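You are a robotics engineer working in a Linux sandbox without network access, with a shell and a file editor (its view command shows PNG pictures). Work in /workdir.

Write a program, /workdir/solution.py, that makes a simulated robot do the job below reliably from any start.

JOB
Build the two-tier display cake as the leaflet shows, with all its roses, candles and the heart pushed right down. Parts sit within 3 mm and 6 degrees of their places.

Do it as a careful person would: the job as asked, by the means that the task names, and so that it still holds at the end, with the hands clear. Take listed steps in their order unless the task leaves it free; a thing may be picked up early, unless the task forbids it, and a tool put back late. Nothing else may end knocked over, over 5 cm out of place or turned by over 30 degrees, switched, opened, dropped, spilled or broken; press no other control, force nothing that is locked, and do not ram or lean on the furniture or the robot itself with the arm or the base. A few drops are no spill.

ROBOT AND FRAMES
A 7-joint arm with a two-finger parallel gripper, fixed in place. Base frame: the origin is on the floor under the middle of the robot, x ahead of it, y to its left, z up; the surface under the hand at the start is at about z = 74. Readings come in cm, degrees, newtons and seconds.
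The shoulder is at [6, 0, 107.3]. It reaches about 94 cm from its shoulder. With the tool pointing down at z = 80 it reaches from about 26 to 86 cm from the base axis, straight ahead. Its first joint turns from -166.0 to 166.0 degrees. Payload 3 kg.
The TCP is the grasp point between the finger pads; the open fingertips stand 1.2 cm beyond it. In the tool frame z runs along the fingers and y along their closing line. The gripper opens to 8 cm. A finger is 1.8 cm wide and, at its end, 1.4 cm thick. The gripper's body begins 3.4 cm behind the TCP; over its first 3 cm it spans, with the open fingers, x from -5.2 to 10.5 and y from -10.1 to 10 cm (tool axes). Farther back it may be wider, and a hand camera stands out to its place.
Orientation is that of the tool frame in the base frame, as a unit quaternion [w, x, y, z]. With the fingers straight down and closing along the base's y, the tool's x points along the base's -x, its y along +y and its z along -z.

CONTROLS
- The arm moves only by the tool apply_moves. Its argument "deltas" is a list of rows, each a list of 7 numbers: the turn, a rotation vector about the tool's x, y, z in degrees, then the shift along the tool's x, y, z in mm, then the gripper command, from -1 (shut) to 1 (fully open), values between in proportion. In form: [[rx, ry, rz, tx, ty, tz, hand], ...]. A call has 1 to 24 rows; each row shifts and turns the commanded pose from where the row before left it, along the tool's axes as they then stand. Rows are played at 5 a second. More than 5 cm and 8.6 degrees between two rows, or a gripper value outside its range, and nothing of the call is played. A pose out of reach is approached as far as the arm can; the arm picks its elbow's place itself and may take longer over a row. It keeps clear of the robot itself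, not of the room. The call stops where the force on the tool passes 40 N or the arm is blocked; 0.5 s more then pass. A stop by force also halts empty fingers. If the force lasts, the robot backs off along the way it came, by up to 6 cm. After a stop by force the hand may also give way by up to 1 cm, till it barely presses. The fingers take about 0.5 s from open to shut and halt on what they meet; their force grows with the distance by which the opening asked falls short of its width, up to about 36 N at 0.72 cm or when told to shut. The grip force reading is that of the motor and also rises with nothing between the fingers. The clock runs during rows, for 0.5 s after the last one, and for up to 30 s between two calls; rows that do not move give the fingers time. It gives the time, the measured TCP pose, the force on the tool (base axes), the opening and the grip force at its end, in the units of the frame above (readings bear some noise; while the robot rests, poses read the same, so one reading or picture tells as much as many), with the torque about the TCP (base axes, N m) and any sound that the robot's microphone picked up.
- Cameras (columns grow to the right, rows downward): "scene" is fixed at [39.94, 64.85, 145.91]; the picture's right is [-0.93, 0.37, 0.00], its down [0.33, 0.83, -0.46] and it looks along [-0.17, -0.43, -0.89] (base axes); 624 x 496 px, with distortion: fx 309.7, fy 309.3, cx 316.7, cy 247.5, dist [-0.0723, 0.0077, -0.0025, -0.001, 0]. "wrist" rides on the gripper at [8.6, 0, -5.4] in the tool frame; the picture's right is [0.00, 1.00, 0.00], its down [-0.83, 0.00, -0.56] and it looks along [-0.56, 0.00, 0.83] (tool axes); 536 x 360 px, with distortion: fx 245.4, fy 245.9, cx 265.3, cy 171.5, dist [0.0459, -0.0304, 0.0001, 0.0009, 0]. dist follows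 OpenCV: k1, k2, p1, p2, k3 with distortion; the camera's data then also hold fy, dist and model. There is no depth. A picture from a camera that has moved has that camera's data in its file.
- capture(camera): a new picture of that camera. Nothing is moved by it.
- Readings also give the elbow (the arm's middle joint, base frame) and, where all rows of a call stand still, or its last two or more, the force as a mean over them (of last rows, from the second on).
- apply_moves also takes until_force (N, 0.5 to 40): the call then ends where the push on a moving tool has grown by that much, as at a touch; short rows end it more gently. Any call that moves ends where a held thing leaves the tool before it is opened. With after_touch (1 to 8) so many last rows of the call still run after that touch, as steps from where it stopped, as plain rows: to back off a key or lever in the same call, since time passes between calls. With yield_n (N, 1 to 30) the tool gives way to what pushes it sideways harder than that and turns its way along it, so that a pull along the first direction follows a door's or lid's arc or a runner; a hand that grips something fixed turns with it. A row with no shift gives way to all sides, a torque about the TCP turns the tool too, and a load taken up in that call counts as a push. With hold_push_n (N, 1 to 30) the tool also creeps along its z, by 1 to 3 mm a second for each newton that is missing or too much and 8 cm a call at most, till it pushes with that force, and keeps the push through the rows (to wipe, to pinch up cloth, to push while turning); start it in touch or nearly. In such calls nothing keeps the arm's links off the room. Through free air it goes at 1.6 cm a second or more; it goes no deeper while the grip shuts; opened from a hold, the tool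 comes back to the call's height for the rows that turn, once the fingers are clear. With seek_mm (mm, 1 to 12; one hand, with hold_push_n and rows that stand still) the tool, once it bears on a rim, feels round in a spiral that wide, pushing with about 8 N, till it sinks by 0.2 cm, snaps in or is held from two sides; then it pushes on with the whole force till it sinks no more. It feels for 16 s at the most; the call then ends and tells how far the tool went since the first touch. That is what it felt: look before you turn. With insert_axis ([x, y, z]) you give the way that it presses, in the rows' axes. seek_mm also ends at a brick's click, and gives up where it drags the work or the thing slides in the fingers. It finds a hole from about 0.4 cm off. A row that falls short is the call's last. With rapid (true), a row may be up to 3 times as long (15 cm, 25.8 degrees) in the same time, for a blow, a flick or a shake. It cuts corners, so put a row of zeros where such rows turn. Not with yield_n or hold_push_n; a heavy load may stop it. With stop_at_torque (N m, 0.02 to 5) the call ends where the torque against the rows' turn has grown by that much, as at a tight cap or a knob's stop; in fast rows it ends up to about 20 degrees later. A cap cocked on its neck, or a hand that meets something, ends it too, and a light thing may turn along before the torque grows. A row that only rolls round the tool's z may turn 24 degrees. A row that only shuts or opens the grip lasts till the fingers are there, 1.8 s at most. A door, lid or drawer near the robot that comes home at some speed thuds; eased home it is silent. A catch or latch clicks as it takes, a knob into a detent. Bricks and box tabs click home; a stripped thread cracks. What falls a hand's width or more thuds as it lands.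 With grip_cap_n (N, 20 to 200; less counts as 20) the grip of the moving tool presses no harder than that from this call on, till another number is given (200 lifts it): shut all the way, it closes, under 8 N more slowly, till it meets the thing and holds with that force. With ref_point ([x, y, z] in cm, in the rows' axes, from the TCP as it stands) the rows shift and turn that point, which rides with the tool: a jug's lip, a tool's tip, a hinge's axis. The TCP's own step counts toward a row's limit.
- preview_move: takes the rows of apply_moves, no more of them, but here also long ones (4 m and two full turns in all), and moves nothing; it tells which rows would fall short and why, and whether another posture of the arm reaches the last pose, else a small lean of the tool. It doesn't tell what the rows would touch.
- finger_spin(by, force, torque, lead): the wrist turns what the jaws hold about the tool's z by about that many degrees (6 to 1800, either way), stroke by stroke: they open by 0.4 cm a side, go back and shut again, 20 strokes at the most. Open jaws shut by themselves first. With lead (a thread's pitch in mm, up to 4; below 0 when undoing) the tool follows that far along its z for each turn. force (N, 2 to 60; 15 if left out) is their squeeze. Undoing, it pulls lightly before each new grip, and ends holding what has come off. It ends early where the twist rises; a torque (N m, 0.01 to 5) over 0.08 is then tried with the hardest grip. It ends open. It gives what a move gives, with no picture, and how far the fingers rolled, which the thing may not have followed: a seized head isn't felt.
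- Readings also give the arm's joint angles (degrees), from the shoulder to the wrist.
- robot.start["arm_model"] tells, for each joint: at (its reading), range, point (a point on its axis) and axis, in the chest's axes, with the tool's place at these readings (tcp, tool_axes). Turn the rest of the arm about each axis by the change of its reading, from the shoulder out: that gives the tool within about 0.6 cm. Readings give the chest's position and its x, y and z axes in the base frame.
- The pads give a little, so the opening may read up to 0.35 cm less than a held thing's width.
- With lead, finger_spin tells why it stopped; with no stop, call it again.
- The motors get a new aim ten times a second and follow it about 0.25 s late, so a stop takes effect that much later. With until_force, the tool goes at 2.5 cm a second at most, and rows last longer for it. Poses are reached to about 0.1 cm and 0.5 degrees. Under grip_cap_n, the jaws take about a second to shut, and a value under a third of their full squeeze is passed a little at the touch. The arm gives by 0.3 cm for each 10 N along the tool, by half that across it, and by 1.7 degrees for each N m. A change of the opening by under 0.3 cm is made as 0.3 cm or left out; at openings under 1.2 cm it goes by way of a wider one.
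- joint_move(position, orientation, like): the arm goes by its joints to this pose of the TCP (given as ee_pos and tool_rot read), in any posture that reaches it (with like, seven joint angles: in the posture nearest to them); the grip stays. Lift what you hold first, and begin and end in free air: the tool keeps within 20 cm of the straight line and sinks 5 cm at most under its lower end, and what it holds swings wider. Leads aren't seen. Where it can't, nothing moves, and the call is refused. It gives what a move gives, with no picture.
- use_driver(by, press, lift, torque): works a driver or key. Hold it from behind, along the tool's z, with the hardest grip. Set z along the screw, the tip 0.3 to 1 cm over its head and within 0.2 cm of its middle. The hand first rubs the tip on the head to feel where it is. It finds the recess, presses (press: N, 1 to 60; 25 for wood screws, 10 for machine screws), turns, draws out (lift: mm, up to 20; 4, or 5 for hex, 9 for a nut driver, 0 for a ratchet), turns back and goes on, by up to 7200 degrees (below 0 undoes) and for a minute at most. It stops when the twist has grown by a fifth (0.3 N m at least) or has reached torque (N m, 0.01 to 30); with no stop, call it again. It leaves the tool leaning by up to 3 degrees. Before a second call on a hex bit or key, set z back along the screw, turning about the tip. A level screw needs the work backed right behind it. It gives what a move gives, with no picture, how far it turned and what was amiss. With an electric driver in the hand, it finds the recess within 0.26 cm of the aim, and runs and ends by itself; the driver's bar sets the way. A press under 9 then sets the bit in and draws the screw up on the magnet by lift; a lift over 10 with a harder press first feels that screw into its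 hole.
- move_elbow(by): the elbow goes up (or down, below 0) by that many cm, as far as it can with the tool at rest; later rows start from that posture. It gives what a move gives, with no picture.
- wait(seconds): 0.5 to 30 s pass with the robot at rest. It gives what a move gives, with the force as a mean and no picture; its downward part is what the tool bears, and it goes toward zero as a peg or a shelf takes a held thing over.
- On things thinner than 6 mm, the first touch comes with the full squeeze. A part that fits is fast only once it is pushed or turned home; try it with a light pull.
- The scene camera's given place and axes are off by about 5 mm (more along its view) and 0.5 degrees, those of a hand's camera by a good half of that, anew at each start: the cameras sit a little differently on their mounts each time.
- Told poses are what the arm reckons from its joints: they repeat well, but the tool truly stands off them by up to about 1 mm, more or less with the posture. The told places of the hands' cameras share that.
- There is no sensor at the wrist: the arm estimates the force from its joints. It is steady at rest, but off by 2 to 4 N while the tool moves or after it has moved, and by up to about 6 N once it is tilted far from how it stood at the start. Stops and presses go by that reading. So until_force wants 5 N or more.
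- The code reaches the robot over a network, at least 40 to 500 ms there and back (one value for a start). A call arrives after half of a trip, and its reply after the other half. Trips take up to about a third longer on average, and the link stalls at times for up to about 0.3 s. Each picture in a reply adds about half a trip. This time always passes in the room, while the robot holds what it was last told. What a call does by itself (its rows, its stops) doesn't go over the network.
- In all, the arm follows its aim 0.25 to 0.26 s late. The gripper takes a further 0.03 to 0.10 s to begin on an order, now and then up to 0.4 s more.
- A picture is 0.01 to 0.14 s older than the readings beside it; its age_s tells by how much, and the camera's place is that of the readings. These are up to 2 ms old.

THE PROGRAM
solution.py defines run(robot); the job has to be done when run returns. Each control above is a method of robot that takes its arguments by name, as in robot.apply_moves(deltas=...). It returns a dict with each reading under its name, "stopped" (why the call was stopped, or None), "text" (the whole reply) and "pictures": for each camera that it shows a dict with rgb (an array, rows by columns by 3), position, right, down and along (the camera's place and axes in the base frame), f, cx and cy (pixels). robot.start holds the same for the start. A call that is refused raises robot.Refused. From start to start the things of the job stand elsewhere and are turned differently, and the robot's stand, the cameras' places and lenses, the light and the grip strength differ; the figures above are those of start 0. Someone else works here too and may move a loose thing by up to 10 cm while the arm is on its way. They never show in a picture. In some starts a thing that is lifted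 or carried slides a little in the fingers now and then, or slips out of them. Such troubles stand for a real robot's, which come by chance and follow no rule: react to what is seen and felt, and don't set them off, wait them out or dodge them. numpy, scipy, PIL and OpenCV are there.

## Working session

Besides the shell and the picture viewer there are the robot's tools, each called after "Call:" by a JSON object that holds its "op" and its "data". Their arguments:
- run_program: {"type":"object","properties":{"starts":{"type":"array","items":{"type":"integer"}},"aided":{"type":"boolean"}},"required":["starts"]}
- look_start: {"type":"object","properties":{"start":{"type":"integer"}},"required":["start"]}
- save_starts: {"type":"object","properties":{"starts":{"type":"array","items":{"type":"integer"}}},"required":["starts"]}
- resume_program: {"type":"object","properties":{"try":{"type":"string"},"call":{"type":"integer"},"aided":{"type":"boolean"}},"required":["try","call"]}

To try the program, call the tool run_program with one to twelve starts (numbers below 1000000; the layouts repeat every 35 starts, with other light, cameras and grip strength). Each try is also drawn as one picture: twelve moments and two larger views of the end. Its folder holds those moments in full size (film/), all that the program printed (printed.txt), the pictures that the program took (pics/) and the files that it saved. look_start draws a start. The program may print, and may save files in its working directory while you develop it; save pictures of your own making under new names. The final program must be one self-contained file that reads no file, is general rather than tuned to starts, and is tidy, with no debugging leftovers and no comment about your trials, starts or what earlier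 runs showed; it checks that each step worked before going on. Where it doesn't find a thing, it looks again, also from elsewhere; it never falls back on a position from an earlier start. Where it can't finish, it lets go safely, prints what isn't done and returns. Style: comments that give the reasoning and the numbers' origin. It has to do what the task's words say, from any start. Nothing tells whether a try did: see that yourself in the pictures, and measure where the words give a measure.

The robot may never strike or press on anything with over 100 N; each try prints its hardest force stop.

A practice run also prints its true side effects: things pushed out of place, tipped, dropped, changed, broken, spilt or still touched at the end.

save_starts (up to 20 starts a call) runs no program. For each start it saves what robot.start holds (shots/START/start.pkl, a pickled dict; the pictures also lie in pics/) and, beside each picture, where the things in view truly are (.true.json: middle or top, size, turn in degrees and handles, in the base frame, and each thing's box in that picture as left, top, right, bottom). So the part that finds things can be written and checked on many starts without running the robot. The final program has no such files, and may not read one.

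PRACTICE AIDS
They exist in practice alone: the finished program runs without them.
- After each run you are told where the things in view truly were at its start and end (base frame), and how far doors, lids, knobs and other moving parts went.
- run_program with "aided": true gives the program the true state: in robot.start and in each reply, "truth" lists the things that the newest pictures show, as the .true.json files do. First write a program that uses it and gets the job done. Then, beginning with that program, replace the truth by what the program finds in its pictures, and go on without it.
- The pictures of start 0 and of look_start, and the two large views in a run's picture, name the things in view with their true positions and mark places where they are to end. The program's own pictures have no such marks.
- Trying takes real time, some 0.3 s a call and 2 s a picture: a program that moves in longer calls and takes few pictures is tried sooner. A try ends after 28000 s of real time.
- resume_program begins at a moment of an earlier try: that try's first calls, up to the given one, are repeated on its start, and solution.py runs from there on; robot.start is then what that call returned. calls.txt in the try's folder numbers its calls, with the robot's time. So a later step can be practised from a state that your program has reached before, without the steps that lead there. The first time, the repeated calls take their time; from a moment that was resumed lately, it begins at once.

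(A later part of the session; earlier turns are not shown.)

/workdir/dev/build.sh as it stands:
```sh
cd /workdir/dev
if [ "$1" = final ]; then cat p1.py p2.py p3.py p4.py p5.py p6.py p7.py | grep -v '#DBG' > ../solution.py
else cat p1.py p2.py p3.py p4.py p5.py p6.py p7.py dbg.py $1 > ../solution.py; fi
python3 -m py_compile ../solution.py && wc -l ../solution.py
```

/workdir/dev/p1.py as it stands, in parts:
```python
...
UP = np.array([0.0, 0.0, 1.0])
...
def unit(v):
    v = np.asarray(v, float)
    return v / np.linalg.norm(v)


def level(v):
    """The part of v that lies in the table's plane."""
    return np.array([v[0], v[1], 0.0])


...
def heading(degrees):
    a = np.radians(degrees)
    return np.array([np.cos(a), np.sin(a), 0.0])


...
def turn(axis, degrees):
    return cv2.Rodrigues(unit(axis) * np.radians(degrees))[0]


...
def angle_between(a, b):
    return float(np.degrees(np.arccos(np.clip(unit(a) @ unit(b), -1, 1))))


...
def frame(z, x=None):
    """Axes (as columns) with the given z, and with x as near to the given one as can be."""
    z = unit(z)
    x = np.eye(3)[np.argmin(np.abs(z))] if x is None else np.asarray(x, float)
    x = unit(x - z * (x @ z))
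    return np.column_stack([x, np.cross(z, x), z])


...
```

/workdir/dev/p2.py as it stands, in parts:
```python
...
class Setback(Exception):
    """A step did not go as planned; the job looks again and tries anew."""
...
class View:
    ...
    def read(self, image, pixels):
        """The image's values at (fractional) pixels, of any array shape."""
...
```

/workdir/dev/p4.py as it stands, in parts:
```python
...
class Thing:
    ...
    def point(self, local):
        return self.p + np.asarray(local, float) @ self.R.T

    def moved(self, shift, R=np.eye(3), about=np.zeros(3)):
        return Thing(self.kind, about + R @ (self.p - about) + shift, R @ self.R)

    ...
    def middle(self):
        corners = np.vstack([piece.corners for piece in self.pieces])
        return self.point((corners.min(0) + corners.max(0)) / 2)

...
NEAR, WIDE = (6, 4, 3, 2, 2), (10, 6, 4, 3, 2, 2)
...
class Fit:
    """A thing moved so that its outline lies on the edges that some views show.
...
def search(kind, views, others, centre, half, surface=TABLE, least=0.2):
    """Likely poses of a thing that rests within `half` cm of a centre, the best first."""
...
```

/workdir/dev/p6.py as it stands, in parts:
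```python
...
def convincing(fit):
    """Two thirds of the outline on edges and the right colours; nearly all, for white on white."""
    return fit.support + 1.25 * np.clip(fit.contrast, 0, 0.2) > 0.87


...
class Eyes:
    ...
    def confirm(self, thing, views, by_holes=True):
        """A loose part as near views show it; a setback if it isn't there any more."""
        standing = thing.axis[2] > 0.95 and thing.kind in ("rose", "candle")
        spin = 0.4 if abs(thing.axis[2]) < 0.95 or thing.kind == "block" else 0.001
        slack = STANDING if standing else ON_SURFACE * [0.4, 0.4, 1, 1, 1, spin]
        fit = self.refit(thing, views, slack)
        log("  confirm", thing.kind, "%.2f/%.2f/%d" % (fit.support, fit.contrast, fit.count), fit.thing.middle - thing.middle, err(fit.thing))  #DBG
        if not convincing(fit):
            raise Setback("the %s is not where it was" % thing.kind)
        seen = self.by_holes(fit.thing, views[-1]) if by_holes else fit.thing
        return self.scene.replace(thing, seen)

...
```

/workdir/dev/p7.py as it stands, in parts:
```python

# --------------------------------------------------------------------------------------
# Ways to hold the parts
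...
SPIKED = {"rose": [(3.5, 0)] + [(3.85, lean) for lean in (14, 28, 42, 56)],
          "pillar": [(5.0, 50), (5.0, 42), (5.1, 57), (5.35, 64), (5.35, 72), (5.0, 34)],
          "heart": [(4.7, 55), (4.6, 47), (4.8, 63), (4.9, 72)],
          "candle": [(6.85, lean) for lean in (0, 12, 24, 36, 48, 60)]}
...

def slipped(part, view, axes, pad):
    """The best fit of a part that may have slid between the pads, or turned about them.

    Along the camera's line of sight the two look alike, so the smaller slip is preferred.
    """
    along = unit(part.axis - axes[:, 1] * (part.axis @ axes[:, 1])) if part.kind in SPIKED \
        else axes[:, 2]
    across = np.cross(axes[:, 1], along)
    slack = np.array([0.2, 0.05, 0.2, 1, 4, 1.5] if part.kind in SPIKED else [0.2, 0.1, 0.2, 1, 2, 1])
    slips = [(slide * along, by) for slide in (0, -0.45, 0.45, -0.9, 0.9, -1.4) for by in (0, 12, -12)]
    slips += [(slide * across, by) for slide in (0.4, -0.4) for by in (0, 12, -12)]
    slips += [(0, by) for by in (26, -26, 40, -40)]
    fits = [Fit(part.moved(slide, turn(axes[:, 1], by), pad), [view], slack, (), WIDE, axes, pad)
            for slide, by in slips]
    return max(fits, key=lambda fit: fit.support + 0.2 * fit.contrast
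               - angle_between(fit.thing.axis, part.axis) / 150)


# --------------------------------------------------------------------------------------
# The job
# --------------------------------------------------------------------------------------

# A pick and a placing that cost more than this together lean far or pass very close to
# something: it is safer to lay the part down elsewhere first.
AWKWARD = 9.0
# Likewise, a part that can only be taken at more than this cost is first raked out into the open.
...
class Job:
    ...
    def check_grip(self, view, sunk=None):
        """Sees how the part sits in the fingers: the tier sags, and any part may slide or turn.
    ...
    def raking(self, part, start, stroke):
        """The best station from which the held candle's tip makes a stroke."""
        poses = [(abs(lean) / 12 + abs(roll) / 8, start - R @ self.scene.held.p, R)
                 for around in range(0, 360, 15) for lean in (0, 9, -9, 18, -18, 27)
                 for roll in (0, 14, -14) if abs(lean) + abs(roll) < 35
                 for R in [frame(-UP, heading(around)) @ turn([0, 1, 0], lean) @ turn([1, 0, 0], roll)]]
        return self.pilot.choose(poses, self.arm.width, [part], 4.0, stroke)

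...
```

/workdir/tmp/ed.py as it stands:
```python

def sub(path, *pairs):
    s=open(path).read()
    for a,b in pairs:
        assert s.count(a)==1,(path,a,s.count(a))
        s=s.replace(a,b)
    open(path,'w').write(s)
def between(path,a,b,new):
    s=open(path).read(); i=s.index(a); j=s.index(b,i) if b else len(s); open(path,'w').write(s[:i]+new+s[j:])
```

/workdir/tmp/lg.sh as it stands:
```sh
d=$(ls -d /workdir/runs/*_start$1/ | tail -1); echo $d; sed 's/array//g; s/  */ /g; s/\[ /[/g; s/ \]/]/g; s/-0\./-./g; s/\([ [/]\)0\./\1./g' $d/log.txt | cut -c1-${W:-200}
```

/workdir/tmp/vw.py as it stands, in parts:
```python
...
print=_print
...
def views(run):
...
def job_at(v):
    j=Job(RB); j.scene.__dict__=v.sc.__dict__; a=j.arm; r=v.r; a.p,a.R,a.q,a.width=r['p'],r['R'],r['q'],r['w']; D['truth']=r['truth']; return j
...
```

```bash
cd /workdir; cat > tmp/e.py <<'E'
exec(open('tmp/ed.py').read())
between('dev/p7.py','def slipped(part','# ------------------------------------','''def slipped(part, view, axes, pad):
    """The best fit of a part that may have slid between the pads, or turned about them.

    Along the camera's line of sight all slips look alike, so the likeliest is preferred: a
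    small one, and downward.
    """
    along = unit(part.axis - axes[:, 1] * (part.axis @ axes[:, 1])) if part.kind in SPIKED \\
        else axes[:, 2]
    across = np.cross(axes[:, 1], along)
    slack = np.array([0.1, 0.05, 0.2, 1, 3, 1.5] if part.kind in SPIKED else [0.2, 0.1, 0.2, 1, 2, 1])
    slips = [(slide * along, by) for slide in (0, -0.45, 0.45, -0.9, 0.9, -1.4, -1.9) for by in (0, 10, -10)]
    slips += [(slide * across, by) for slide in (0.4, -0.4) for by in (0, 10, -10)]
    slips += [(0, by) for by in (20, -20, 32, -32, 45, -45)]
    fits = [Fit(part.moved(slide, turn(axes[:, 1], by), pad), [view], slack, (), WIDE, axes, pad)
            for slide, by in slips]

    def worth(fit):
        slide = fit.thing.point(part.R.T @ (pad - part.p)) - pad
        return (fit.support + 0.2 * fit.contrast - angle_between(fit.thing.axis, part.axis) / 120
                - 0.4 * np.linalg.norm(level(slide)) - 0.05 * abs(slide[2]))

    return max(fits, key=worth)


''')
sub('dev/p7.py',('''        poses = [(abs(lean) / 12 + abs(roll) / 8, start - R @ self.scene.held.p, R)
                 for around in range(0, 360, 15) for lean in (0, 9, -9, 18, -18, 27)
                 for roll in (0, 14, -14) if abs(lean) + abs(roll) < 35
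                 for R in [frame(-UP, heading(around)) @ turn([0, 1, 0], lean) @ turn([1, 0, 0], roll)]]
''','''        held, poses = self.scene.held, []
        for around, lean, roll in product(range(0, 360, 15), (0, 9, -9, 18, -18, 27), (0, 14, -14)):
            R = frame(-UP, heading(around)) @ turn([0, 1, 0], lean) @ turn([1, 0, 0], roll)
            # A leaning spike meets the part, at the height of its axis, off its own tip.
            slant = level(R @ held.axis) * (part.middle[2] - start[2])
            poses.append((abs(lean) / 12 + abs(roll) / 8, start - slant - R @ held.p, R))
'''))
sub('dev/p6.py',('''        if not convincing(fit):
            raise Setback("the %s is not where''','''        if fit.count < 12:
            return thing
        if not convincing(fit):
            raise Setback("the %s is not where'''),
('''"""A loose part as near views show it; a setback if it isn't there any more."""''','''"""A loose part as near views show it, unless hidden; a setback if it isn't there."""'''))
E
python3 tmp/e.py; bash dev/build.sh; cat > tmp/sl.py <<'E'
exec(open('/workdir/tmp/vw.py').read().split("if __name__")[0])
L=[]
def log(*a): L.append(' '.join(map(str,a)))
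for run in sys.argv[1:]:
  V=views(run)
  for i,v in enumerate(V[:-1]):
    if v.held and not V[i+1].held and v.held[0].kind!='tier' or (run,i) in (('034_start11',80),('035_start6',13),('034_start9',38)):
        j=job_at(v); j.check_grip(v)
        if float(L[-1].split()[3])<0.75: print(run[1:],i,v.held[0].kind,L[-1][10:])
E
OMP_NUM_THREADS=1 python3 tmp/sl.py 034_start11 034_start9 035_start{1,3,4,6,7,10} 038_start{7,5,27}| cut -c1-170
```

```text
2501 ../solution.py
34_start11 65 heart kept 0.49 wide 1.00 px 6.5 SLIP tip [0.05 0.03 0.03] ang 0.8 | was e[-0.11 -0.    0.08] t0/1 y-5.2 fit e[-0.09  0.04  0.06] t1/1 y-1.0
34_start11 80 candle kept 0.62 wide 1.00 px 15.1 SLIP tip [0.01 0.04 0.53] ang 0.2 | was e[-0.01 -0.04 -0.49] t0/0 fit e[-0.01 -0.    0.04] t0/0
34_start11 83 candle kept 0.67 wide 0.95 px 25.5 SLIP tip [-1.04 -0.06  0.74] ang 9.7 | was e[ 0.32  0.1  -0.57] t0/10 fit e[0.01 0.06 0.1 ] t10/10
34_start9 39 pillar kept 0.32 wide 0.66 px 23.9  tip [-1.58 -0.05  1.02] ang 3.2 | was e[0.09 0.11 0.17] t0/6 fit e[-1.59  0.09  0.98] t3/6
35_start1 78 pillar kept 0.47 wide 0.90 px 12.1 SLIP tip [0.26 0.08 0.57] ang 6.7 | was e[-0.03  0.06  0.02] t0/1 fit e[0.06 0.14 0.14] t7/1
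35_start3 23 rose kept 0.67 wide 0.82 px 3.6  tip [-0.02 -0.13 -0.11] ang 2.3 | was e[ 0.12  0.04 -0.03] t0/3 fit e[ 0.14 -0.02 -0.16] t2/3
35_start3 28 rose kept 0.56 wide 0.69 px 4.4  tip [ 0.12 -0.04  0.08] ang 1.6 | was e[-0.11 -0.01 -0.04] t0/2 fit e[-0.02 -0.02  0.07] t2/2
35_start3 53 pillar kept 0.73 wide 0.73 px 1.2  tip [ 0.    0.05 -0.01] ang 0.6 | was e[-0.13 -0.    0.03] t0/0 fit e[-0.12  0.    0.03] t1/0
35_start4 13 rose kept 0.43 wide 0.99 px 2.2  tip [-0.31 -0.03  0.17] ang 0.6 | was e[0.09 0.05 0.02] t0/0 fit e[-0.2   0.03  0.19] t1/0
35_start4 23 rose kept 0.54 wide 0.92 px 1.1  tip [-0.22  0.01  0.15] ang 0.3 | was e[ 0.11 -0.    0.06] t0/0 fit e[-0.12  0.    0.21] t0/0
35_start4 28 rose kept 0.73 wide 0.82 px 3.8  tip [ 0.01 -0.15 -0.03] ang 2.9 | was e[0.18 0.01 0.06] t0/2 fit e[ 0.12 -0.06  0.05] t3/2
35_start4 55 pillar kept 0.59 wide 0.65 px 1.8  tip [-0.01 -0.1   0.04] ang 0.5 | was e[ 0.04 -0.   -0.04] t0/0 fit e[ 0.03 -0.06 -0.01] t1/0
35_start4 65 pillar kept 0.57 wide 0.72 px 13.3  tip [0.29 0.06 0.58] ang 6.1 | was e[-0.01 -0.03 -0.05] t0/1 fit e[0.12 0.02 0.11] t6/1
35_start6 13 rose kept 0.57 wide 0.83 px 4.2 SLIP tip [-0.26 -0.03  0.1 ] ang 1.2 | was e[0.08 0.04 0.1 ] t0/0 fit e[-0.23  0.01  0.2 ] t1/0
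35_start7 13 rose kept 0.56 wide 0.95 px 1.7  tip [-0.18 -0.    0.17] ang 0.1 | was e[0.11 0.01 0.02] t0/0 fit e[-0.07  0.    0.19] t0/0
35_start7 18 rose kept 0.48 wide 0.90 px 10.3 SLIP tip [-0.22 -0.02 -0.24] ang 0.4 | was e[0.24 0.06 0.31] t0/1 fit e[0.   0.04 0.08] t0/1
35_start7 23 rose kept 0.57 wide 0.78 px 1.3  tip [-0.11 -0.02  0.09] ang 0.9 | was e[ 0.08  0.09 -0.04] t0/1 fit e[-0.05  0.09  0.05] t1/1
35_start7 28 rose kept 0.53 wide 0.85 px 2.0  tip [-0.21  0.01  0.18] ang 1.5 | was e[ 0.17  0.1  -0.03] t0/0 fit e[-0.09  0.1   0.16] t2/0
35_start10 23 rose kept 0.73 wide 0.83 px 2.9  tip [ 0.01  0.05 -0.03] ang 1.8 | was e[0.09 0.08 0.07] t0/0 fit e[0.04 0.11 0.06] t2/0
35_start10 59 plate kept 0.24 wide 0.40 px 6.6  tip [ 0.19 -0.02 -0.03] ang 1.0 | was e[-0.04 -0.34 -0.9 ] t0/7 y0.2 fit e[ 0.15 -0.36 -0.93] t1/7 y-0.4
38_start7 18 rose kept 0.67 wide 0.84 px 1.1  tip [-0.09  0.04  0.11] ang 1.3 | was e[ 0.06 -0.06 -0.  ] t0/1 fit e[-0.07 -0.05  0.12] t1/1
38_start7 23 rose kept 0.48 wide 0.80 px 8.1  tip [-0.31  0.02 -0.19] ang 4.6 | was e[0.17 0.05 0.24] t0/1 fit e[0.03 0.06 0.02] t5/1
38_start7 28 rose kept 0.62 wide 0.90 px 1.4  tip [-0.17 -0.01  0.16] ang 1.2 | was e[ 0.1   0.01 -0.04] t0/1 fit e[-0.11 -0.    0.14] t1/1
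38_start7 79 pillar kept 0.39 wide 0.79 px 11.9  tip [ 0.29 -0.02  0.02] ang 3.3 | was e[-0.13 -0.06 -0.19] t0/0 fit e[ 0.01 -0.1   0.02] t4/0
38_start7 171 candle kept 0.63 wide 0.99 px 43.1 SLIP tip [-0.22  0.    1.53] ang 1.4 | was e[ 0.07  0.02 -1.49] t0/1 fit e[-0.04  0.02  0.04] t1/1
38_start5 54 pillar kept 0.67 wide 0.76 px 3.6  tip [0.03 0.01 0.  ] ang 1.0 | was e[-0.01  0.01  0.03] t0/1 fit e[-0.    0.05 -0.03] t1/1
```

```bash
cd /workdir; cat > tmp/bias.py <<'E'
import re,glob,sys,numpy as np
from collections import defaultdict
E=defaultdict(list)
for f in sorted(sum((glob.glob('/workdir/runs/%s*/log.txt'%r) for r in sys.argv[1:]),[])):
    k=None; first=False
    for l in open(f):
        m=re.search(r'confirm (\w+)',l)
        if m: k=m.group(1)
        if 'grip w' in l: first=True
        m=re.search(r'in hand.* was e\[(.*?)\]',l)
        if m and first: E[k].append([float(x) for x in m.group(1).split()]); first=False
for k,v in E.items(): v=np.array(v); print(k,len(v),'median',np.round(np.median(v,0),3),'mad',np.round(1.48*np.median(np.abs(v-np.median(v,0)),0),3),'big',np.round(v[np.abs(v).max(1)>.2],2).tolist())
E
python3 tmp/bias.py 034 035 038; grep -n "^STANDING\|^ON_SURFACE\|^ANY_POSE" dev/p4.py;  bash tmp/lg.sh 7 | sed -n '/fetch rose/,/fetch pillar/p' | grep -E "confirm|grip w|lowered" | cut -c1-120
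```

```text
rose 56 median [0.08 0.01 0.01] mad [0.059 0.059 0.074] big [[0.27, -0.03, -0.07], [0.24, 0.06, 0.31], [0.17, 0.05, 0.24]]
pillar 54 median [0.   0.01 0.02] mad [0.074 0.044 0.067] big []
plate 13 median [-0.01 -0.04 -0.02] mad [0.044 0.059 0.044] big []
tier 13 median [-0.09 -0.03 -0.01] mad [0.044 0.074 0.015] big []
heart 13 median [-0.03  0.    0.05] mad [0.074 0.089 0.059] big []
candle 57 median [ 0.01 -0.02 -0.01] mad [0.059 0.059 0.059] big [[-0.01, -0.04, -0.49], [0.07, 0.02, -1.49]]
118:ON_SURFACE = np.array([2, 2, 0.02, 0.3, 0.3, 15])
119:ANY_POSE = np.array([2, 2, 2, 25, 25, 25])
120:STANDING = np.array([0.6, 0.6, 0.05, 1, 1, 1])
 10/ 23 confirm rose .98/.52/51 [-.04 -.04 -.] e[.08 .07 -.01] t0/0
 11/ 26 confirm rose .93/.39/74 [-.08 -.05 -.] e[-. .02 -.01] t0/0
 11/ 31 grip w 2.38 [-.03 .03 .] [-.25 -.47 .7]
 13/ 45 lowered [. .] True first -.12 high -.12 [-.1 -.3 -.1] w 2.38
 15/ 50 confirm rose 1.00/.43/51 [-.14 .06 -.] e[-. .1 .] t0/0
 16/ 53 confirm rose .86/.22/73 [-.04 -. -.] e[-.04 .1 .] t0/0
 16/ 58 grip w 2.39 [.01 .05 .01] [-.37 .15 1.37]
 18/ 73 lowered [-. .] True first -.25 high -.27 [-.6 3.5 1.2] w 2.38
 20/ 78 confirm rose 1.00/.55/52 [-.08 -. -.] e[.06 .03 -.01] t0/0
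 21/ 82 confirm rose .88/.23/75 [-.11 .02 -.] e[-.04 .05 -.01] t0/0
 21/ 87 grip w 2.39 [.09 .06 .03] [-1.93 -.14 .14]
 23/102 lowered [. .] True first -.06 high -.11 [-1.9 1.8 3.5] w 2.38
 25/107 confirm rose 1.00/.54/52 [-.1 -.04 -.] e[.03 .06 -.] t0/0
 26/112 confirm rose .85/.26/75 [-.08 -.04 -.] e[-.04 .01 -.01] t0/0
 26/117 grip w 2.39 [-.02 -.02 .02] [-.74 1.98 .91]
 28/132 lowered [. .] True first -.02 high -.05 [-1.7 1.1 .9] w 2.39
```

```bash
cd /workdir; ls; ls dev; wc -l dev/p*.py; cat dev/build.sh; cat dev/p7*.py
```

```text
__pycache__
dev
pics
runs
shots
solution.py
start0
tmp
base0.py
build.sh
dbg.py
dl.py
kin0.py
lay.py
p1.py
p2.py
p3.py
p4.py
p5.py
p6.py
p7.py
t0.py
t1.py
t2.py
t3.py
x1.py
x2.py
x3.py
x4.py
x5.py
x6.py
x7.py
x8.py
x_collect.py
x_common.py
x_m.py
x_t.py
   295 dev/p1.py
   260 dev/p2.py
   131 dev/p3.py
   358 dev/p4.py
   237 dev/p5.py
   410 dev/p6.py
   747 dev/p7.py
  2438 total
cd /workdir/dev
if [ "$1" = final ]; then cat p1.py p2.py p3.py p4.py p5.py p6.py p7.py | grep -v '#DBG' > ../solution.py
else cat p1.py p2.py p3.py p4.py p5.py p6.py p7.py dbg.py $1 > ../solution.py; fi
python3 -m py_compile ../solution.py && wc -l ../solution.py


# --------------------------------------------------------------------------------------
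# Ways to hold the parts
# --------------------------------------------------------------------------------------

PAD = np.array([0.0, 0.0, 0.35])  # the middle of the finger pads, in the tool's frame

# opening: of the fingers before and after; widths: what the opening reads with the part held;
# squeeze: newtons; depth: from the mouth of its hole (or the top of pegs or ring) to its seat;
# spin: the turn after which it fits again.
Handling = namedtuple("Handling", "opening widths squeeze depth spin")
HANDLING = {"rose": Handling(3.6, (1.5, 2.8), 25, 2.4, 10),
            "pillar": Handling(3.2, (0.4, 2.3), 200, 2.45, 10),
            "plate": Handling(3.8, (0.12, 2.8), 200, 0.9, 90),
            "tier": Handling(5.56, (4.4, 5.45), 20, 0.8, 90),
            "heart": Handling(2.4, (0.22, 0.75), 200, 2.4, 180),
            "candle": Handling(2.3, (0.8, 1.35), 25, 2.45, 10)}
# For the spiked parts: how far from the tip the pads sit, and the angles between the fingers
# and the spike, the handiest first. Parts that lie are taken aslant and stood up by the wrist.
SPIKED = {"rose": [(3.5, 0)] + [(3.85, lean) for lean in (14, 28, 42, 56)],
          "pillar": [(5.0, 50), (5.0, 42), (5.1, 57), (5.35, 64), (5.35, 72), (5.0, 34)],
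          "heart": [(4.7, 55), (4.6, 47), (4.8, 63), (4.9, 72)],
          "candle": [(6.85, lean) for lean in (0, 12, 24, 36, 48, 60)]}
# Where else they can be held, just to move them: the distance from the tip and the thickness.
WAISTS = {"rose": [(3.4, 2.6)],
          "pillar": [(4.95, 1.7), (2.75, 2.2), (7.2, 2.2), (1.3, 1.0), (8.45, 0.8)],
          "heart": [(4.7, 0.5), (8.5, 3.5), (1.2, 0.5)],
          "candle": [(5.5, 1.1), (7.7, 1.1), (3.0, 1.5)]}


# How they are pushed where they lie: the distance of the centre of mass from the tip, and the
# places for the stick (from the tip, off the axis) with the angle of the push to the axis.
PUSHES = {"rose": (3.3, [(3.3, 1.55, 90), (4.4, 0, 180), (2.2, 0.65, 0)]),
          "pillar": (4.6, [(4.6, 1.1, 90), (1.3, 0.75, 90), (7.2, 1.35, 90), (2.2, 0.92, 0),
                           (7.72, 0.85, 180)]),
          "heart": (7.3, [(6.2, 0.47, 90), (8.67, 2.0, 90), (3.6, 0.47, 90), (6.5, 0.65, 0),
                          (9.5, 0, 180)]),
          "candle": (5.4, [(5.4, 0.8, 90), (7.9, 0.8, 90), (2.35, 0.65, 0)])}


def pose_for(goal, held):
    """Where the tool must be for a thing, given in the tool's frame, to be at `goal`."""
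    R = goal.R @ held.R.T
    return goal.p - R @ held.p, R


def spiked_grips(part, height, lean, side):
    """Tool poses round a spiked part, with the fingers closing about level across it."""
    grips, axis = [], part.axis
    surface = max(TABLE, part.corners[:, 2].min() - 0.05)
    fingers = finger_points(HANDLING[part.kind].opening)
    for around in range(0, 360, 9):
        out = frame(axis, UP if abs(axis[2]) < 0.95 else None) @ heading(around)
        y, z = side * np.cross(axis, out), turn(np.cross(axis, out), lean) @ -axis
        if abs(y[2]) > 0.33 or z[2] > -0.45:
            continue
        R = np.column_stack([np.cross(y, z), y, z])
        p = part.point(UP * height) - R @ PAD
        # Over the table the hand rises until its fingertips are free; the pads reach 0.85 down.
        way = unit(UP - y * y[2])
        lift = max(0, surface + 0.14 - (fingers @ R[2] + p[2]).min()) / way[2]
        if lift < 0.85:
            grips.append((lift + 8 * abs(y[2]), p + way * lift, R))
    return grips


def level_grips(point, across, opening, floor, reach, cost):
    """Tool poses that close along `across` at a point, leaning either way over the table.

    The fingertips reach `reach` cm past the point, but stay above the height `floor`.
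    """
    grips = []
    for side in (1, -1):
        for lean in range(-24, 61, 6):
            R = frame(-UP, side * np.cross(across, UP)) @ turn([0, 1, 0], lean)
            p = point - R[:, 2] * (1.2 - reach)
            lift = max(0, floor + 0.14 - (finger_points(opening) @ R[2] + p[2]).min())
            grips.append((cost + abs(lean) / 40 + lift, p + UP * lift, R))
    return grips


def odd_grips(part):
    """Grips, as (opening, poses), that serve only to move a spiked part somewhere else."""
    height, opening = SPIKED[part.kind][0][0], HANDLING[part.kind].opening
    yield opening, [(cost + abs(lean - 90) / 60, p, R) for lean in range(30, 160, 12)
                    for side in (1, -1) for cost, p, R in spiked_grips(part, height, lean, side)]
    if abs(part.axis[2]) > 0.6:
        return
    floor = max(TABLE, part.corners[:, 2].min() - 0.05)
    along = unit(level(part.axis))
    across = np.cross(UP, along)
    if part.kind == "pillar":
        # Lengthwise, by the collars' outer faces, the fingertips just short of spike and peg.
        yield 6.2, level_grips(part.point(UP * 4.96), along, 6.2, floor, -0.62, 2)
    if part.kind == "heart":
        # Slantwise across the blade, from one straight edge to the other lobe.
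        for side in (1, -1):
            middle = part.point(UP * 8.2) + 0.4 * side * across
            yield 4.4, level_grips(middle, unit(along + side * across), 4.4, floor, 0.85, 2)
    # Off its middle or askew: the part swings into line as the fingers close.
    for skew in (0, 10, -10, 20, -20, 30, -30, 45, -45, 60, -60):
        for rank, (height, thickness) in enumerate(WAISTS[part.kind]):
            askew = np.radians(abs(skew))
            opening = (thickness + 1.0 + 1.8 * np.sin(askew)) / np.cos(askew)
            if opening < 7:
                yield opening, level_grips(part.point(UP * height), turn(UP, skew) @ across, opening,
                                           floor, 0.55, abs(skew) / 12 + 0.4 * rank)


def slanted(out, axis, side, slope, lean):
    """Tool axes that close along a radius, `slope` degrees downhill outward, leaning sideways."""
    y = side * turn(np.cross(axis, out), slope) @ out
    z = turn(y, lean) @ frame(y, -axis)[:, 0]
    return np.column_stack([np.cross(y, z), y, z])


def rim_grips(plate):
    """The plate is clamped, between two holes, from inside its ring to its outer edge.

    The line from the ring's top (radius 5.17, 1.2 high) to the edge's foot slopes by 25 degrees.
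    """
    return [(abs(lean) / 28, plate.point(UP * 0.6) + 6.33 * out - 0.7 * R[:, 2], R)
            for out in AXES @ plate.R.T for side in (1, -1) for lean in (0, 14, -14, 28, -28)
            for R in [slanted(out, plate.axis, side, 25, lean)]]


def ring_grips(plate):
    """Flat on the table, it can only be pinched by the thin wall of its ring, best squarely."""
    return [(2 + abs(lean) / 4 + slope / 8,
             plate.point(UP * (PLATE_FLOOR + 0.1 - (finger_points(2) @ R.T @ plate.axis).min()))
             + 5.33 * out, R)
            for out in AXES @ plate.R.T for side in (1, -1) for lean in (0, 14, -14, 28, -28)
            for slope in (0, 6) for R in [slanted(out, plate.axis, side, slope, lean)]]


def tier_grips(tier):
    """The tier, 10 cm across, is too wide for the hand: it is pinched from hole to side.

    The corner of one fingertip sits in the mouth of the centre hole; the other finger closes
    on the side wall, 21 degrees down from there. It holds where it meets the wall in line
    with the holes' pattern or halfway between.
    """
    grips = []
    for around in range(0, 360, 45):
        for side in (1, -1):
            out = tier.R @ heading(around + 3 * side)
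            for lean in (44, 38, 51):
                R = slanted(out, tier.axis, side, 21, lean)
                corner = [-0.85, -side * HANDLING["tier"].opening / 2, 1.15]
                grips.append((abs(lean - 44) / 7, tier.point(UP * TIER_HEIGHT) - R @ corner, R))
    return grips


def pushes(part, solids):
    """Straight pushes with a thin stick on a part that lies: (start, stroke, the part then).

    The stick starts 1 cm off. The point that it pushes follows it, and the part turns about that
    point like any body that slides with its weight borne some 2.8 cm from its centre.
    """
    centre, contacts = PUSHES[part.kind]
    along = heading(azimuth(part.axis))
    least = min(gap(part.corners, solids) - 0.05, 0.4)
    for (height, off, bearing), side in product(contacts, (1, -1)):
        contact = at_height(part.point(UP * height) + side * off * np.cross(UP, along), TABLE + 0.3)
        way, moved = turn(UP, -side * bearing) @ along, part
        if gap(np.array([contact - way]), solids) < 0.55:
            continue
        for length in np.arange(0.5, 7.1, 0.5):
            point = contact + way * (length - 0.5)
            lever = level(point - moved.point(UP * centre))
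            by = np.degrees(0.5 * np.cross(lever, way)[2] / (2.8 ** 2 + lever @ lever))
            moved = moved.moved(0.5 * way, turn(UP, by), point)
            if gap(moved.corners, solids) < least or angle_of(moved.R @ part.R.T) > 36:
                break
            if length in (1.5, 3, 5, 7):
                yield contact - way, way * (length + 1), moved


def drawn_to(point, ideal):
    """A seat on the plate or tier, taken up to 1 mm toward where it ought to be over the cake.

    Both have that much play, and each spike drags the light tier a little toward its own aim:
    so the errors are undone rather than summed.
    """
    way = level(ideal - point)
    return point + way * min(1, 0.1 / (np.linalg.norm(way) + 1e-9))


def centred(held):
    """A spiked part as the closing fingers leave it: its axis midway between the pads."""
    if abs(held.axis[1]) > 0.95:
        return held
    pivot = held.p - held.axis * held.p[1] / held.axis[1] if abs(held.axis[1]) > 0.15 \
        else held.p + held.axis * ((PAD - held.p) @ held.axis)
    return held.moved(-pivot * [0, 1, 0], swing(held.axis, held.axis * [1, 0, 1]), pivot)


def slipped(part, view, axes, pad):
    """The best fit of a part that may have slid between the pads, or turned about them.

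    Along the camera's line of sight all slips look alike, so the likeliest is preferred: a
    small one, and downward.
    """
    along = unit(part.axis - axes[:, 1] * (part.axis @ axes[:, 1])) if part.kind in SPIKED \
        else axes[:, 2]
    across = np.cross(axes[:, 1], along)
    slack = np.array([0.1, 0.05, 0.2, 1, 3, 1.5] if part.kind in SPIKED else [0.2, 0.1, 0.2, 1, 2, 1])
    slips = [(slide * along, by) for slide in (0, -0.45, 0.45, -0.9, 0.9, -1.4, -1.9) for by in (0, 10, -10)]
    slips += [(slide * across, by) for slide in (0.4, -0.4) for by in (0, 10, -10)]
    slips += [(0, by) for by in (20, -20, 32, -32, 45, -45)]
    fits = [Fit(part.moved(slide, turn(axes[:, 1], by), pad), [view], slack, (), WIDE, axes, pad)
            for slide, by in slips]

    def worth(fit):
        slide = fit.thing.point(part.R.T @ (pad - part.p)) - pad
        return (fit.support + 0.2 * fit.contrast - angle_between(fit.thing.axis, part.axis) / 120
                - 0.4 * np.linalg.norm(level(slide)) - 0.05 * abs(slide[2]))

    return max(fits, key=worth)


# --------------------------------------------------------------------------------------
# The job
# --------------------------------------------------------------------------------------

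# A pick and a placing that cost more than this together lean far or pass very close to
# something: it is safer to lay the part down elsewhere first.
AWKWARD = 9.0
# Likewise, a part that can only be taken at more than this cost is first raked out into the open.
HEMMED_IN = 5.0


class Job:
    def __init__(self, robot):
        self.arm, self.scene = Arm(robot), Scene()
        self.pilot = Pilot(self.arm, self.scene)
        self.eyes = Eyes(self.arm, self.pilot, self.scene)
        self.troubles = (Setback, robot.Refused)
        self.calibrated = self.surveyed = False
        self.station = None  # where the hand is about to work
        self.astray = None  # a part that fell or was laid down, as it was last known
        self.failures = 0  # to put the held part in its place
        self.rakings = 0

    # ---- where things go ----------------------------------------------------------------

    def borrowed(self, kind):
        """A candle that is in the hand before its turn serves as a rake; it goes back in the block."""
        return kind == "candle" and not self.scene.mounted("heart")

    def seat(self, kind):
        """The place of the next part of a kind. Far holes come first, while they are free."""
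        scene, cake = self.scene, self.scene.cake
        if self.borrowed(kind):
            sites = [site for block in scene.lying_about("block") for site in block.point(BLOCK_SITES)]
            others = [solid for thing in scene.loose if thing.kind != "block" for solid in thing.solids]
            sites.sort(key=lambda site: -round(gap(site[None] + 3 * UP, others, 6)))
            return Thing(kind, sites[0]) if sites else None
        if kind == "plate":
            height = CAKE_HEIGHT - HANDLING["pillar"].depth + PILLAR_SHOULDER
            return Thing(kind, cake.point(UP * height), cake.R)
        if kind == "tier":
            floor = scene.mounted("plate")[0].point(UP * PLATE_FLOOR)
            return Thing(kind, drawn_to(floor, cake.p), cake.R)
        base = cake if kind in ("rose", "pillar") else scene.mounted("tier")[0]
        holes = {"rose": ROSE_HOLES, "pillar": PILLAR_HOLES, "heart": TIER_HOLES[:1],
                 "candle": TIER_HOLES[1:]}[kind] + UP * HOLES[base.kind][0]
        free = [hole for hole in holes if all(np.linalg.norm(level(base.point(hole) - part.p)) > 1
                                              for part in scene.mounted(kind))]
        mouth = base.point(max(free, key=lambda hole: hole @ base.R.T @ cake.R @ [0.3, 1, 0]))
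        if base is not cake:
            mouth = drawn_to(mouth, min(cake.point(holes), key=lambda p: np.linalg.norm(p - mouth)))
        return Thing(kind, mouth - UP * HANDLING[kind].depth, cake.R)

    def placing(self, held):
        """The best station from which a part, held in this way, is put in its place."""
        kind, scene = held.kind, self.scene
        seat, handling = self.seat(kind), HANDLING[kind]
        if not seat:
            return None
        poses = [(0, *pose_for(Thing(kind, seat.p, seat.R @ turn(UP, spin)), held))
< truncated lines 333-506 >
...slipped out")
            self.check_grip(self.eyes.look())
            part = self.eyes.confirm(part, [view])
            # Down to 0.3 cm over the table, however far the candle may have slid in the fingers.
            down = (scene.held.moved(arm.p, arm.R).p[2] - TABLE - 0.3) * UP
            arm.must(not arm.feel(-down, force=8, pace=0.3))
            scene.loose.remove(part)
            self.astray, self.station = outcome, None
            arm.feel(stroke, force=8, pace=0.3)
            arm.shift(-0.4 * unit(stroke), pace=0.3)
            arm.shift(station.rise * UP, pace=1.0)
            self.astray = None
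            part = self.eyes.find_again(outcome)
            log("  raked %.1f cm" % np.linalg.norm(stroke), part and (part.middle - outcome.middle, round(wrap(azimuth(part.axis) - azimuth(outcome.axis))), scene.cake.R.T @ (part.middle - scene.cake.p)))  #DBG
            if not part or self.plan_move(part, HEMMED_IN - 1)[1]:
                break
        return True

    def plan_push(self, part):
        """The first of a short row of pushes after which a part is easily gripped, or None."""
        scene = self.scene
        solids, tried, queue = scene.solids([part]), set(), [(0, 0, 0, part, None)]
        scene.loose.remove(part)
        try:
            while queue and len(tried) < 900:
                _, _, count, state, first = heapq.heappop(queue)
                if first and self.plan_move(state, HEMMED_IN - 2)[1]:
                    log("  push plan", count, len(tried), scene.cake.R.T @ (state.middle - scene.cake.p))  #DBG
                    return first
                for start, stroke, outcome in pushes(state, solids):
                    cell = (*np.round(outcome.middle[:2] / 1.2), round(azimuth(outcome.axis) / 15))
                    station = cell not in tried and (first or self.raking(part, start, stroke))
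                    if station:
                        tried.add(cell)
                        # Promising are places far from tall things, and well within reach.
                        promise = (gap(outcome.middle[None] + 4 * UP, solids, 10)
                                   - max(0, np.linalg.norm(level(outcome.middle - SHOULDER)) - 72) / 2)
                        heapq.heappush(queue, (2 * count - promise, len(tried), count + 1, outcome,
                                               first or (station, stroke, outcome)))
        finally:
            scene.loose.append(part)
        return None

    def raking(self, part, start, stroke):
        """The best station from which the held candle's tip makes a stroke."""
        held, poses = self.scene.held, []
        for around, lean, roll in product(range(0, 360, 15), (0, 9, -9, 18, -18, 27), (0, 14, -14)):
            R = frame(-UP, heading(around)) @ turn([0, 1, 0], lean) @ turn([1, 0, 0], roll)
            # A leaning spike meets the part, at the height of its axis, off its own tip.
            slant = level(R @ held.axis) * (part.middle[2] - start[2])
            poses.append((abs(lean) / 12 + abs(roll) / 8, start - slant - R @ held.p, R))
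        return self.pilot.choose(poses, self.arm.width, [part], 4.0, stroke)

    # ---- putting ------------------------------------------------------------------------

    def let_go(self, part):
        """Opens the fingers and draws them clear: the heart's blade bars the way up."""
        arm = self.arm
        arm.set_opening(max(HANDLING[part.kind].opening, arm.width + 1.1))
        self.scene.held = None
        if part.kind == "heart" and part.axis[2] > 0.7:
            arm.shift(-3.5 * arm.R[:, 2], pace=0.8)
        else:
            arm.shift(5 * UP, pace=1.0)

    def resting_places(self, kind):
        """Where a part could be laid down, the roomiest and handiest first, as (cost, part)."""
        scene, rest = self.scene, RESTS[kind][0][0]
        solids, places = scene.solids(), []
        if kind == "plate":
            places = [(0, Thing(kind, riser.p + rest.p)) for riser in scene.lying_about("riser")]
            rest = RESTS[kind][1][0]
        size = np.ptp(rest.corners, axis=0).max()
        for spot in (scene.cake.p + heading(a) * r for a in range(0, 360, 15) for r in (19, 24, 29)):
            outward = level(spot - SHOULDER)
            free = gap(spot[None] + UP, solids, 14) - size / 2
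            if free > 2 and 34 < np.linalg.norm(outward) < 70:
                # Best with its spike pointing away from the robot, as the hand then leans.
                for by in range(-120, 121, 30) if kind in SPIKED else [0]:
                    R = turn(UP, azimuth(outward) + by - azimuth(-rest.axis))
                    places.append((1 + abs(by) / 45 + (14 - size / 2 - free) / 3,
                                   rest.moved(spot - level(rest.middle), R, level(rest.middle))))
        return sorted(places, key=lambda place: place[0])

    def laying(self, rest):
        """The best station from which the held part is laid down, about like `rest`."""
        held = self.scene.held
        opening = max(HANDLING[held.kind].opening, self.arm.width + 1.1)
        points = np.vstack([held.corners, finger_points(opening)])
        if held.kind in SPIKED:
            leans = [frame(-UP) @ turn([0, 1, 0], by) for by in range(-60, 61, 4)]
            axes = [turn(UP, azimuth(rest.axis) - azimuth(lean @ held.axis)) @ lean for lean in leans]
        else:
            axes = [turn(UP, by) @ swing(held.axis, UP) for by in range(0, 360, 15)]
        risers = [riser for riser in self.scene.lying_about("riser")
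                  if np.linalg.norm(level(riser.p - rest.p)) < 1]
        poses = []
        for R in axes:
            p = rest.middle - R @ held.middle
            p[2] = max(p[2] * bool(risers), TABLE + 0.1 - (points @ R[2]).min())
            poses.append((angle_between(R @ held.axis, rest.axis) / 4, p, R))
        return self.pilot.choose(poses, opening, risers, 6.0)

    def set_down(self):
        """Lays the held part where it can be taken up again with a grip that puts it in place."""
        arm, held = self.arm, self.scene.held
        best, station = np.inf, None
        for prior, rest in self.resting_places(held.kind)[:120:2]:
            option = prior < best - 3 and self.laying(rest)
            if option:
                cost = prior + option.cost + min(self.plan(rest)[0], 30)
                if cost < best:
                    best, station = cost, option
        if not station:
            raise Setback("there is no room to lay the %s down" % held.kind)
        self.approach(station)
        arm.must(arm.glide(station.p + 1.5 * UP, station.R, pace=1.0))
        if not arm.feel(-2.5 * UP, pace=0.12):
            raise Setback("the table is not felt")
        arm.shift(0.1 * UP, pace=0.1)
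        part = held.moved(arm.p, arm.R)
        log("  set down", self.scene.cake.R.T @ (part.middle - self.scene.cake.p), "tilt %.0f" % angle_between(part.axis, UP), "cost %.1f" % best)  #DBG
        self.astray, self.station = part, None
        self.let_go(part)

    def lower(self, seat, offset):
        """Lowers the held part at its seat until it bears; returns how high it then is."""
        arm, depth = self.arm, HANDLING[seat.kind].depth
        p, R = pose_for(seat, self.scene.held)
        above = p + offset + UP * (depth + 0.7)
        arm.must(arm.glide(above, R, pace=0.5, until_force=12))
        arm.settle(above, R)
        touched = arm.feel(-UP * (depth + 1.7), pace=0.12)
        high = arm.p[2] - p[2]
        if touched and seat.kind in SPIKED and high < depth - 0.35:
            # The spike is in its bore, where it may rub: a firm push takes it right down.
            arm.feel(-UP * (max(high, 0) + 0.8), force=13, pace=0.12)
        log("  lowered", offset[:2], touched, "first %.2f" % high, "high %.2f" % (arm.p[2] - p[2]), arm.force, "w %.2f" % arm.width)  #DBG
        if not touched or not self.holding():
            raise Setback("the %s finds no seat" % seat.kind)
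        return arm.p[2] - p[2]

    def place(self):
        """Puts the held part in its place and checks that it sits there."""
        arm, scene, eyes = self.arm, self.scene, self.eyes
        kind = scene.held.kind
        depth = HANDLING[kind].depth
        if self.borrowed(kind):
            for block in scene.lying_about("block"):
                eyes.inspect(block)
        elif kind in SPIKED:
            eyes.locate_stack()
        for _ in range(2):
            station = self.placing(scene.held)
            if not station or self.failures >= 2:
                return self.set_down()
            self.approach(station)
            if not self.holding():
                raise Setback("the %s slipped out" % kind)
            before = scene.held
            self.check_grip(eyes.look())
            if angle_between(before.axis, scene.held.axis) < 5:
                break
        log("  place cost %.1f" % station.cost)  #DBG
        seat = Thing(kind, self.seat(kind).p, station.R @ before.R)
        # Misses are tried along the camera's line of sight first: it judges that way worst.
        ahead = unit(level(arm.R @ (scene.held.p - CAMERA_PLACE)))
        aside = np.cross(UP, ahead)
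        step = 0.3 if kind in SPIKED else 0.18
        for count, (a, b) in enumerate(((0, 0), (0, 0), (1, 0), (-1, 0), (0, 1), (0, -1), (2, 0),
                                        (-2, 0), (1, 1), (-1, 1), (1, -1), (-1, -1))):
            high = self.lower(seat, step * (a * ahead + b * aside))
            if high < (0.65 if kind in SPIKED else 0.3) * depth:
                break
            arm.shift(0.7 * UP, pace=0.35)
            if count == 0:
                self.check_grip(eyes.look(), high - depth if kind in SPIKED else None)
                if angle_between(seat.axis, arm.R @ scene.held.axis) > 6:
                    raise Setback("the %s has turned in the fingers" % kind)
        else:
            raise Setback("the %s does not go in" % kind)
        self.let_go(seat)
        self.station = None
        if self.borrowed(kind):
            scene.loose.append(eyes.confirm(seat, [eyes.look()]))
        else:
            scene.stack.append(seat)
            self.check_seat(seat)

    def check_seat(self, seat):
        """Looks whether a part that was let go stands in its place, and presses a high one."""
        scene, eyes = self.scene, self.eyes
        slack = np.array([0.1, 0.1, 0.4, 1.5, 1.5, 3] if seat.kind in SPIKED
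                         else [0.3, 0.3, 0.3, 2, 2, 5])
        views = [eyes.look()]
        for attempt in range(3):
            fit = eyes.refit(seat, views, slack)
            off, askew = fit.thing.middle - seat.middle, angle_of(fit.thing.R @ seat.R.T)
            log("  seated %.2f/%.2f/%d" % (fit.support, fit.contrast, fit.count), off, "askew %.1f" % askew, "| seat", err(seat))  #DBG
            if fit.support > 0.6 and np.linalg.norm(off) < 0.3 and askew < 4.5:
                if seat.kind == "tier":
                    scene.replace(seat, Thing("tier", at_height(fit.thing.middle, seat.p[2]),
                                              turn(UP, fit.thing.yaw)))
                return
            if attempt == 1 and fit.support > 0.6 and off[2] > 0.2 and seat.kind in SPIKED:
                self.press(seat, off[2])
                views = []
            # Seen from a slant, a height shows; two such views also tell it from a shift.
            top = at_height(seat.middle, seat.corners[:, 2].max() - 1)
            views.append(eyes.look_at(top, 16, (45, 55, 35), [view.place for view in views]))
        scene.stack.remove(seat)
        self.astray = seat
        raise Setback("the %s does not sit in its place" % seat.kind)

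    def press(self, seat, high):
        """Pushes a part right down with the tips of the shut fingers."""
        arm = self.arm
        top = at_height(seat.p, seat.corners[:, 2].max() + high)
        poses = [(lean / 15, top + UP * (0.3 - (FINGER @ R[2]).min()), R)
                 for lean in (0, 15) for around in range(0, 360, 15)
                 for R in [frame(-UP, heading(around)) @ turn([0, 1, 0], lean)]]
        station = self.pilot.choose(poses, 0.0, [seat], 4.0)
        if station:
            arm.set_opening(0)
            self.approach(station)
            arm.must(arm.glide(station.p + 0.5 * UP, station.R, pace=1.0))
            arm.feel(-UP * (high + 1.8), force=15, pace=0.12)
            arm.shift(4 * UP, pace=1.0)

    # ---- the whole ----------------------------------------------------------------------

    def recover(self, trouble):
        """Backs off after a setback, and looks anew at whatever may have changed."""
        arm, scene = self.arm, self.scene
        print("Trying again: %s." % trouble)
        log("SETBACK", trouble)  #DBG
        if scene.held and not self.holding():
            self.astray, scene.held = scene.held.moved(arm.p, arm.R), None
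        elif self.station:
            self.pilot.shunned.append(self.station)
        self.station = None
        self.failures += 1
        if not scene.held:
            arm.set_opening(min(arm.width + 0.5, 8))
        if not self.pilot.in_the_open(arm.p, arm.R):
            arm.shift(4 * UP, pace=0.5, until_force=15)
        self.surveyed = self.surveyed and bool(scene.held or self.astray)

    def build(self):
        scene = self.scene
        for kind in LEAFLET_ORDER:
            for _ in range(2 * KIT[kind] + 8):
                if len(scene.mounted(kind)) == KIT[kind]:
                    break
                try:
                    if not self.calibrated:
                        self.eyes.get_bearings()
                        self.calibrated = True
                    if self.astray:
                        part, self.astray = self.astray, None
                        self.eyes.find_again(part)
                    if not self.surveyed:
                        self.eyes.survey()
                        self.surveyed = True
                    if not scene.held:
                        self.fetch(kind)
                    if scene.held:
                        self.place()
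                except self.troubles as trouble:
                    self.recover(trouble)
            if len(scene.mounted(kind)) < KIT[kind]:
                return

    def finish(self):
        """Lets go of what is still held, takes the hand clear and tells what isn't done."""
        scene = self.scene
        try:
            if scene.held:
                self.set_down()
            self.eyes.overview([(0, -15)])
        except self.troubles as trouble:
            print("The hand could not be put away: %s." % trouble)
        undone = ["%d of %d %s" % (KIT[kind] - len(scene.mounted(kind)), KIT[kind], kind)
                  for kind in LEAFLET_ORDER if len(scene.mounted(kind)) < KIT[kind]]
        print("Not in place: %s." % ", ".join(undone) if undone else "The cake is built.")


def run(robot):
    job = Job(robot)
    debug(job, robot)  #DBG
    job.build()
    job.finish()
```

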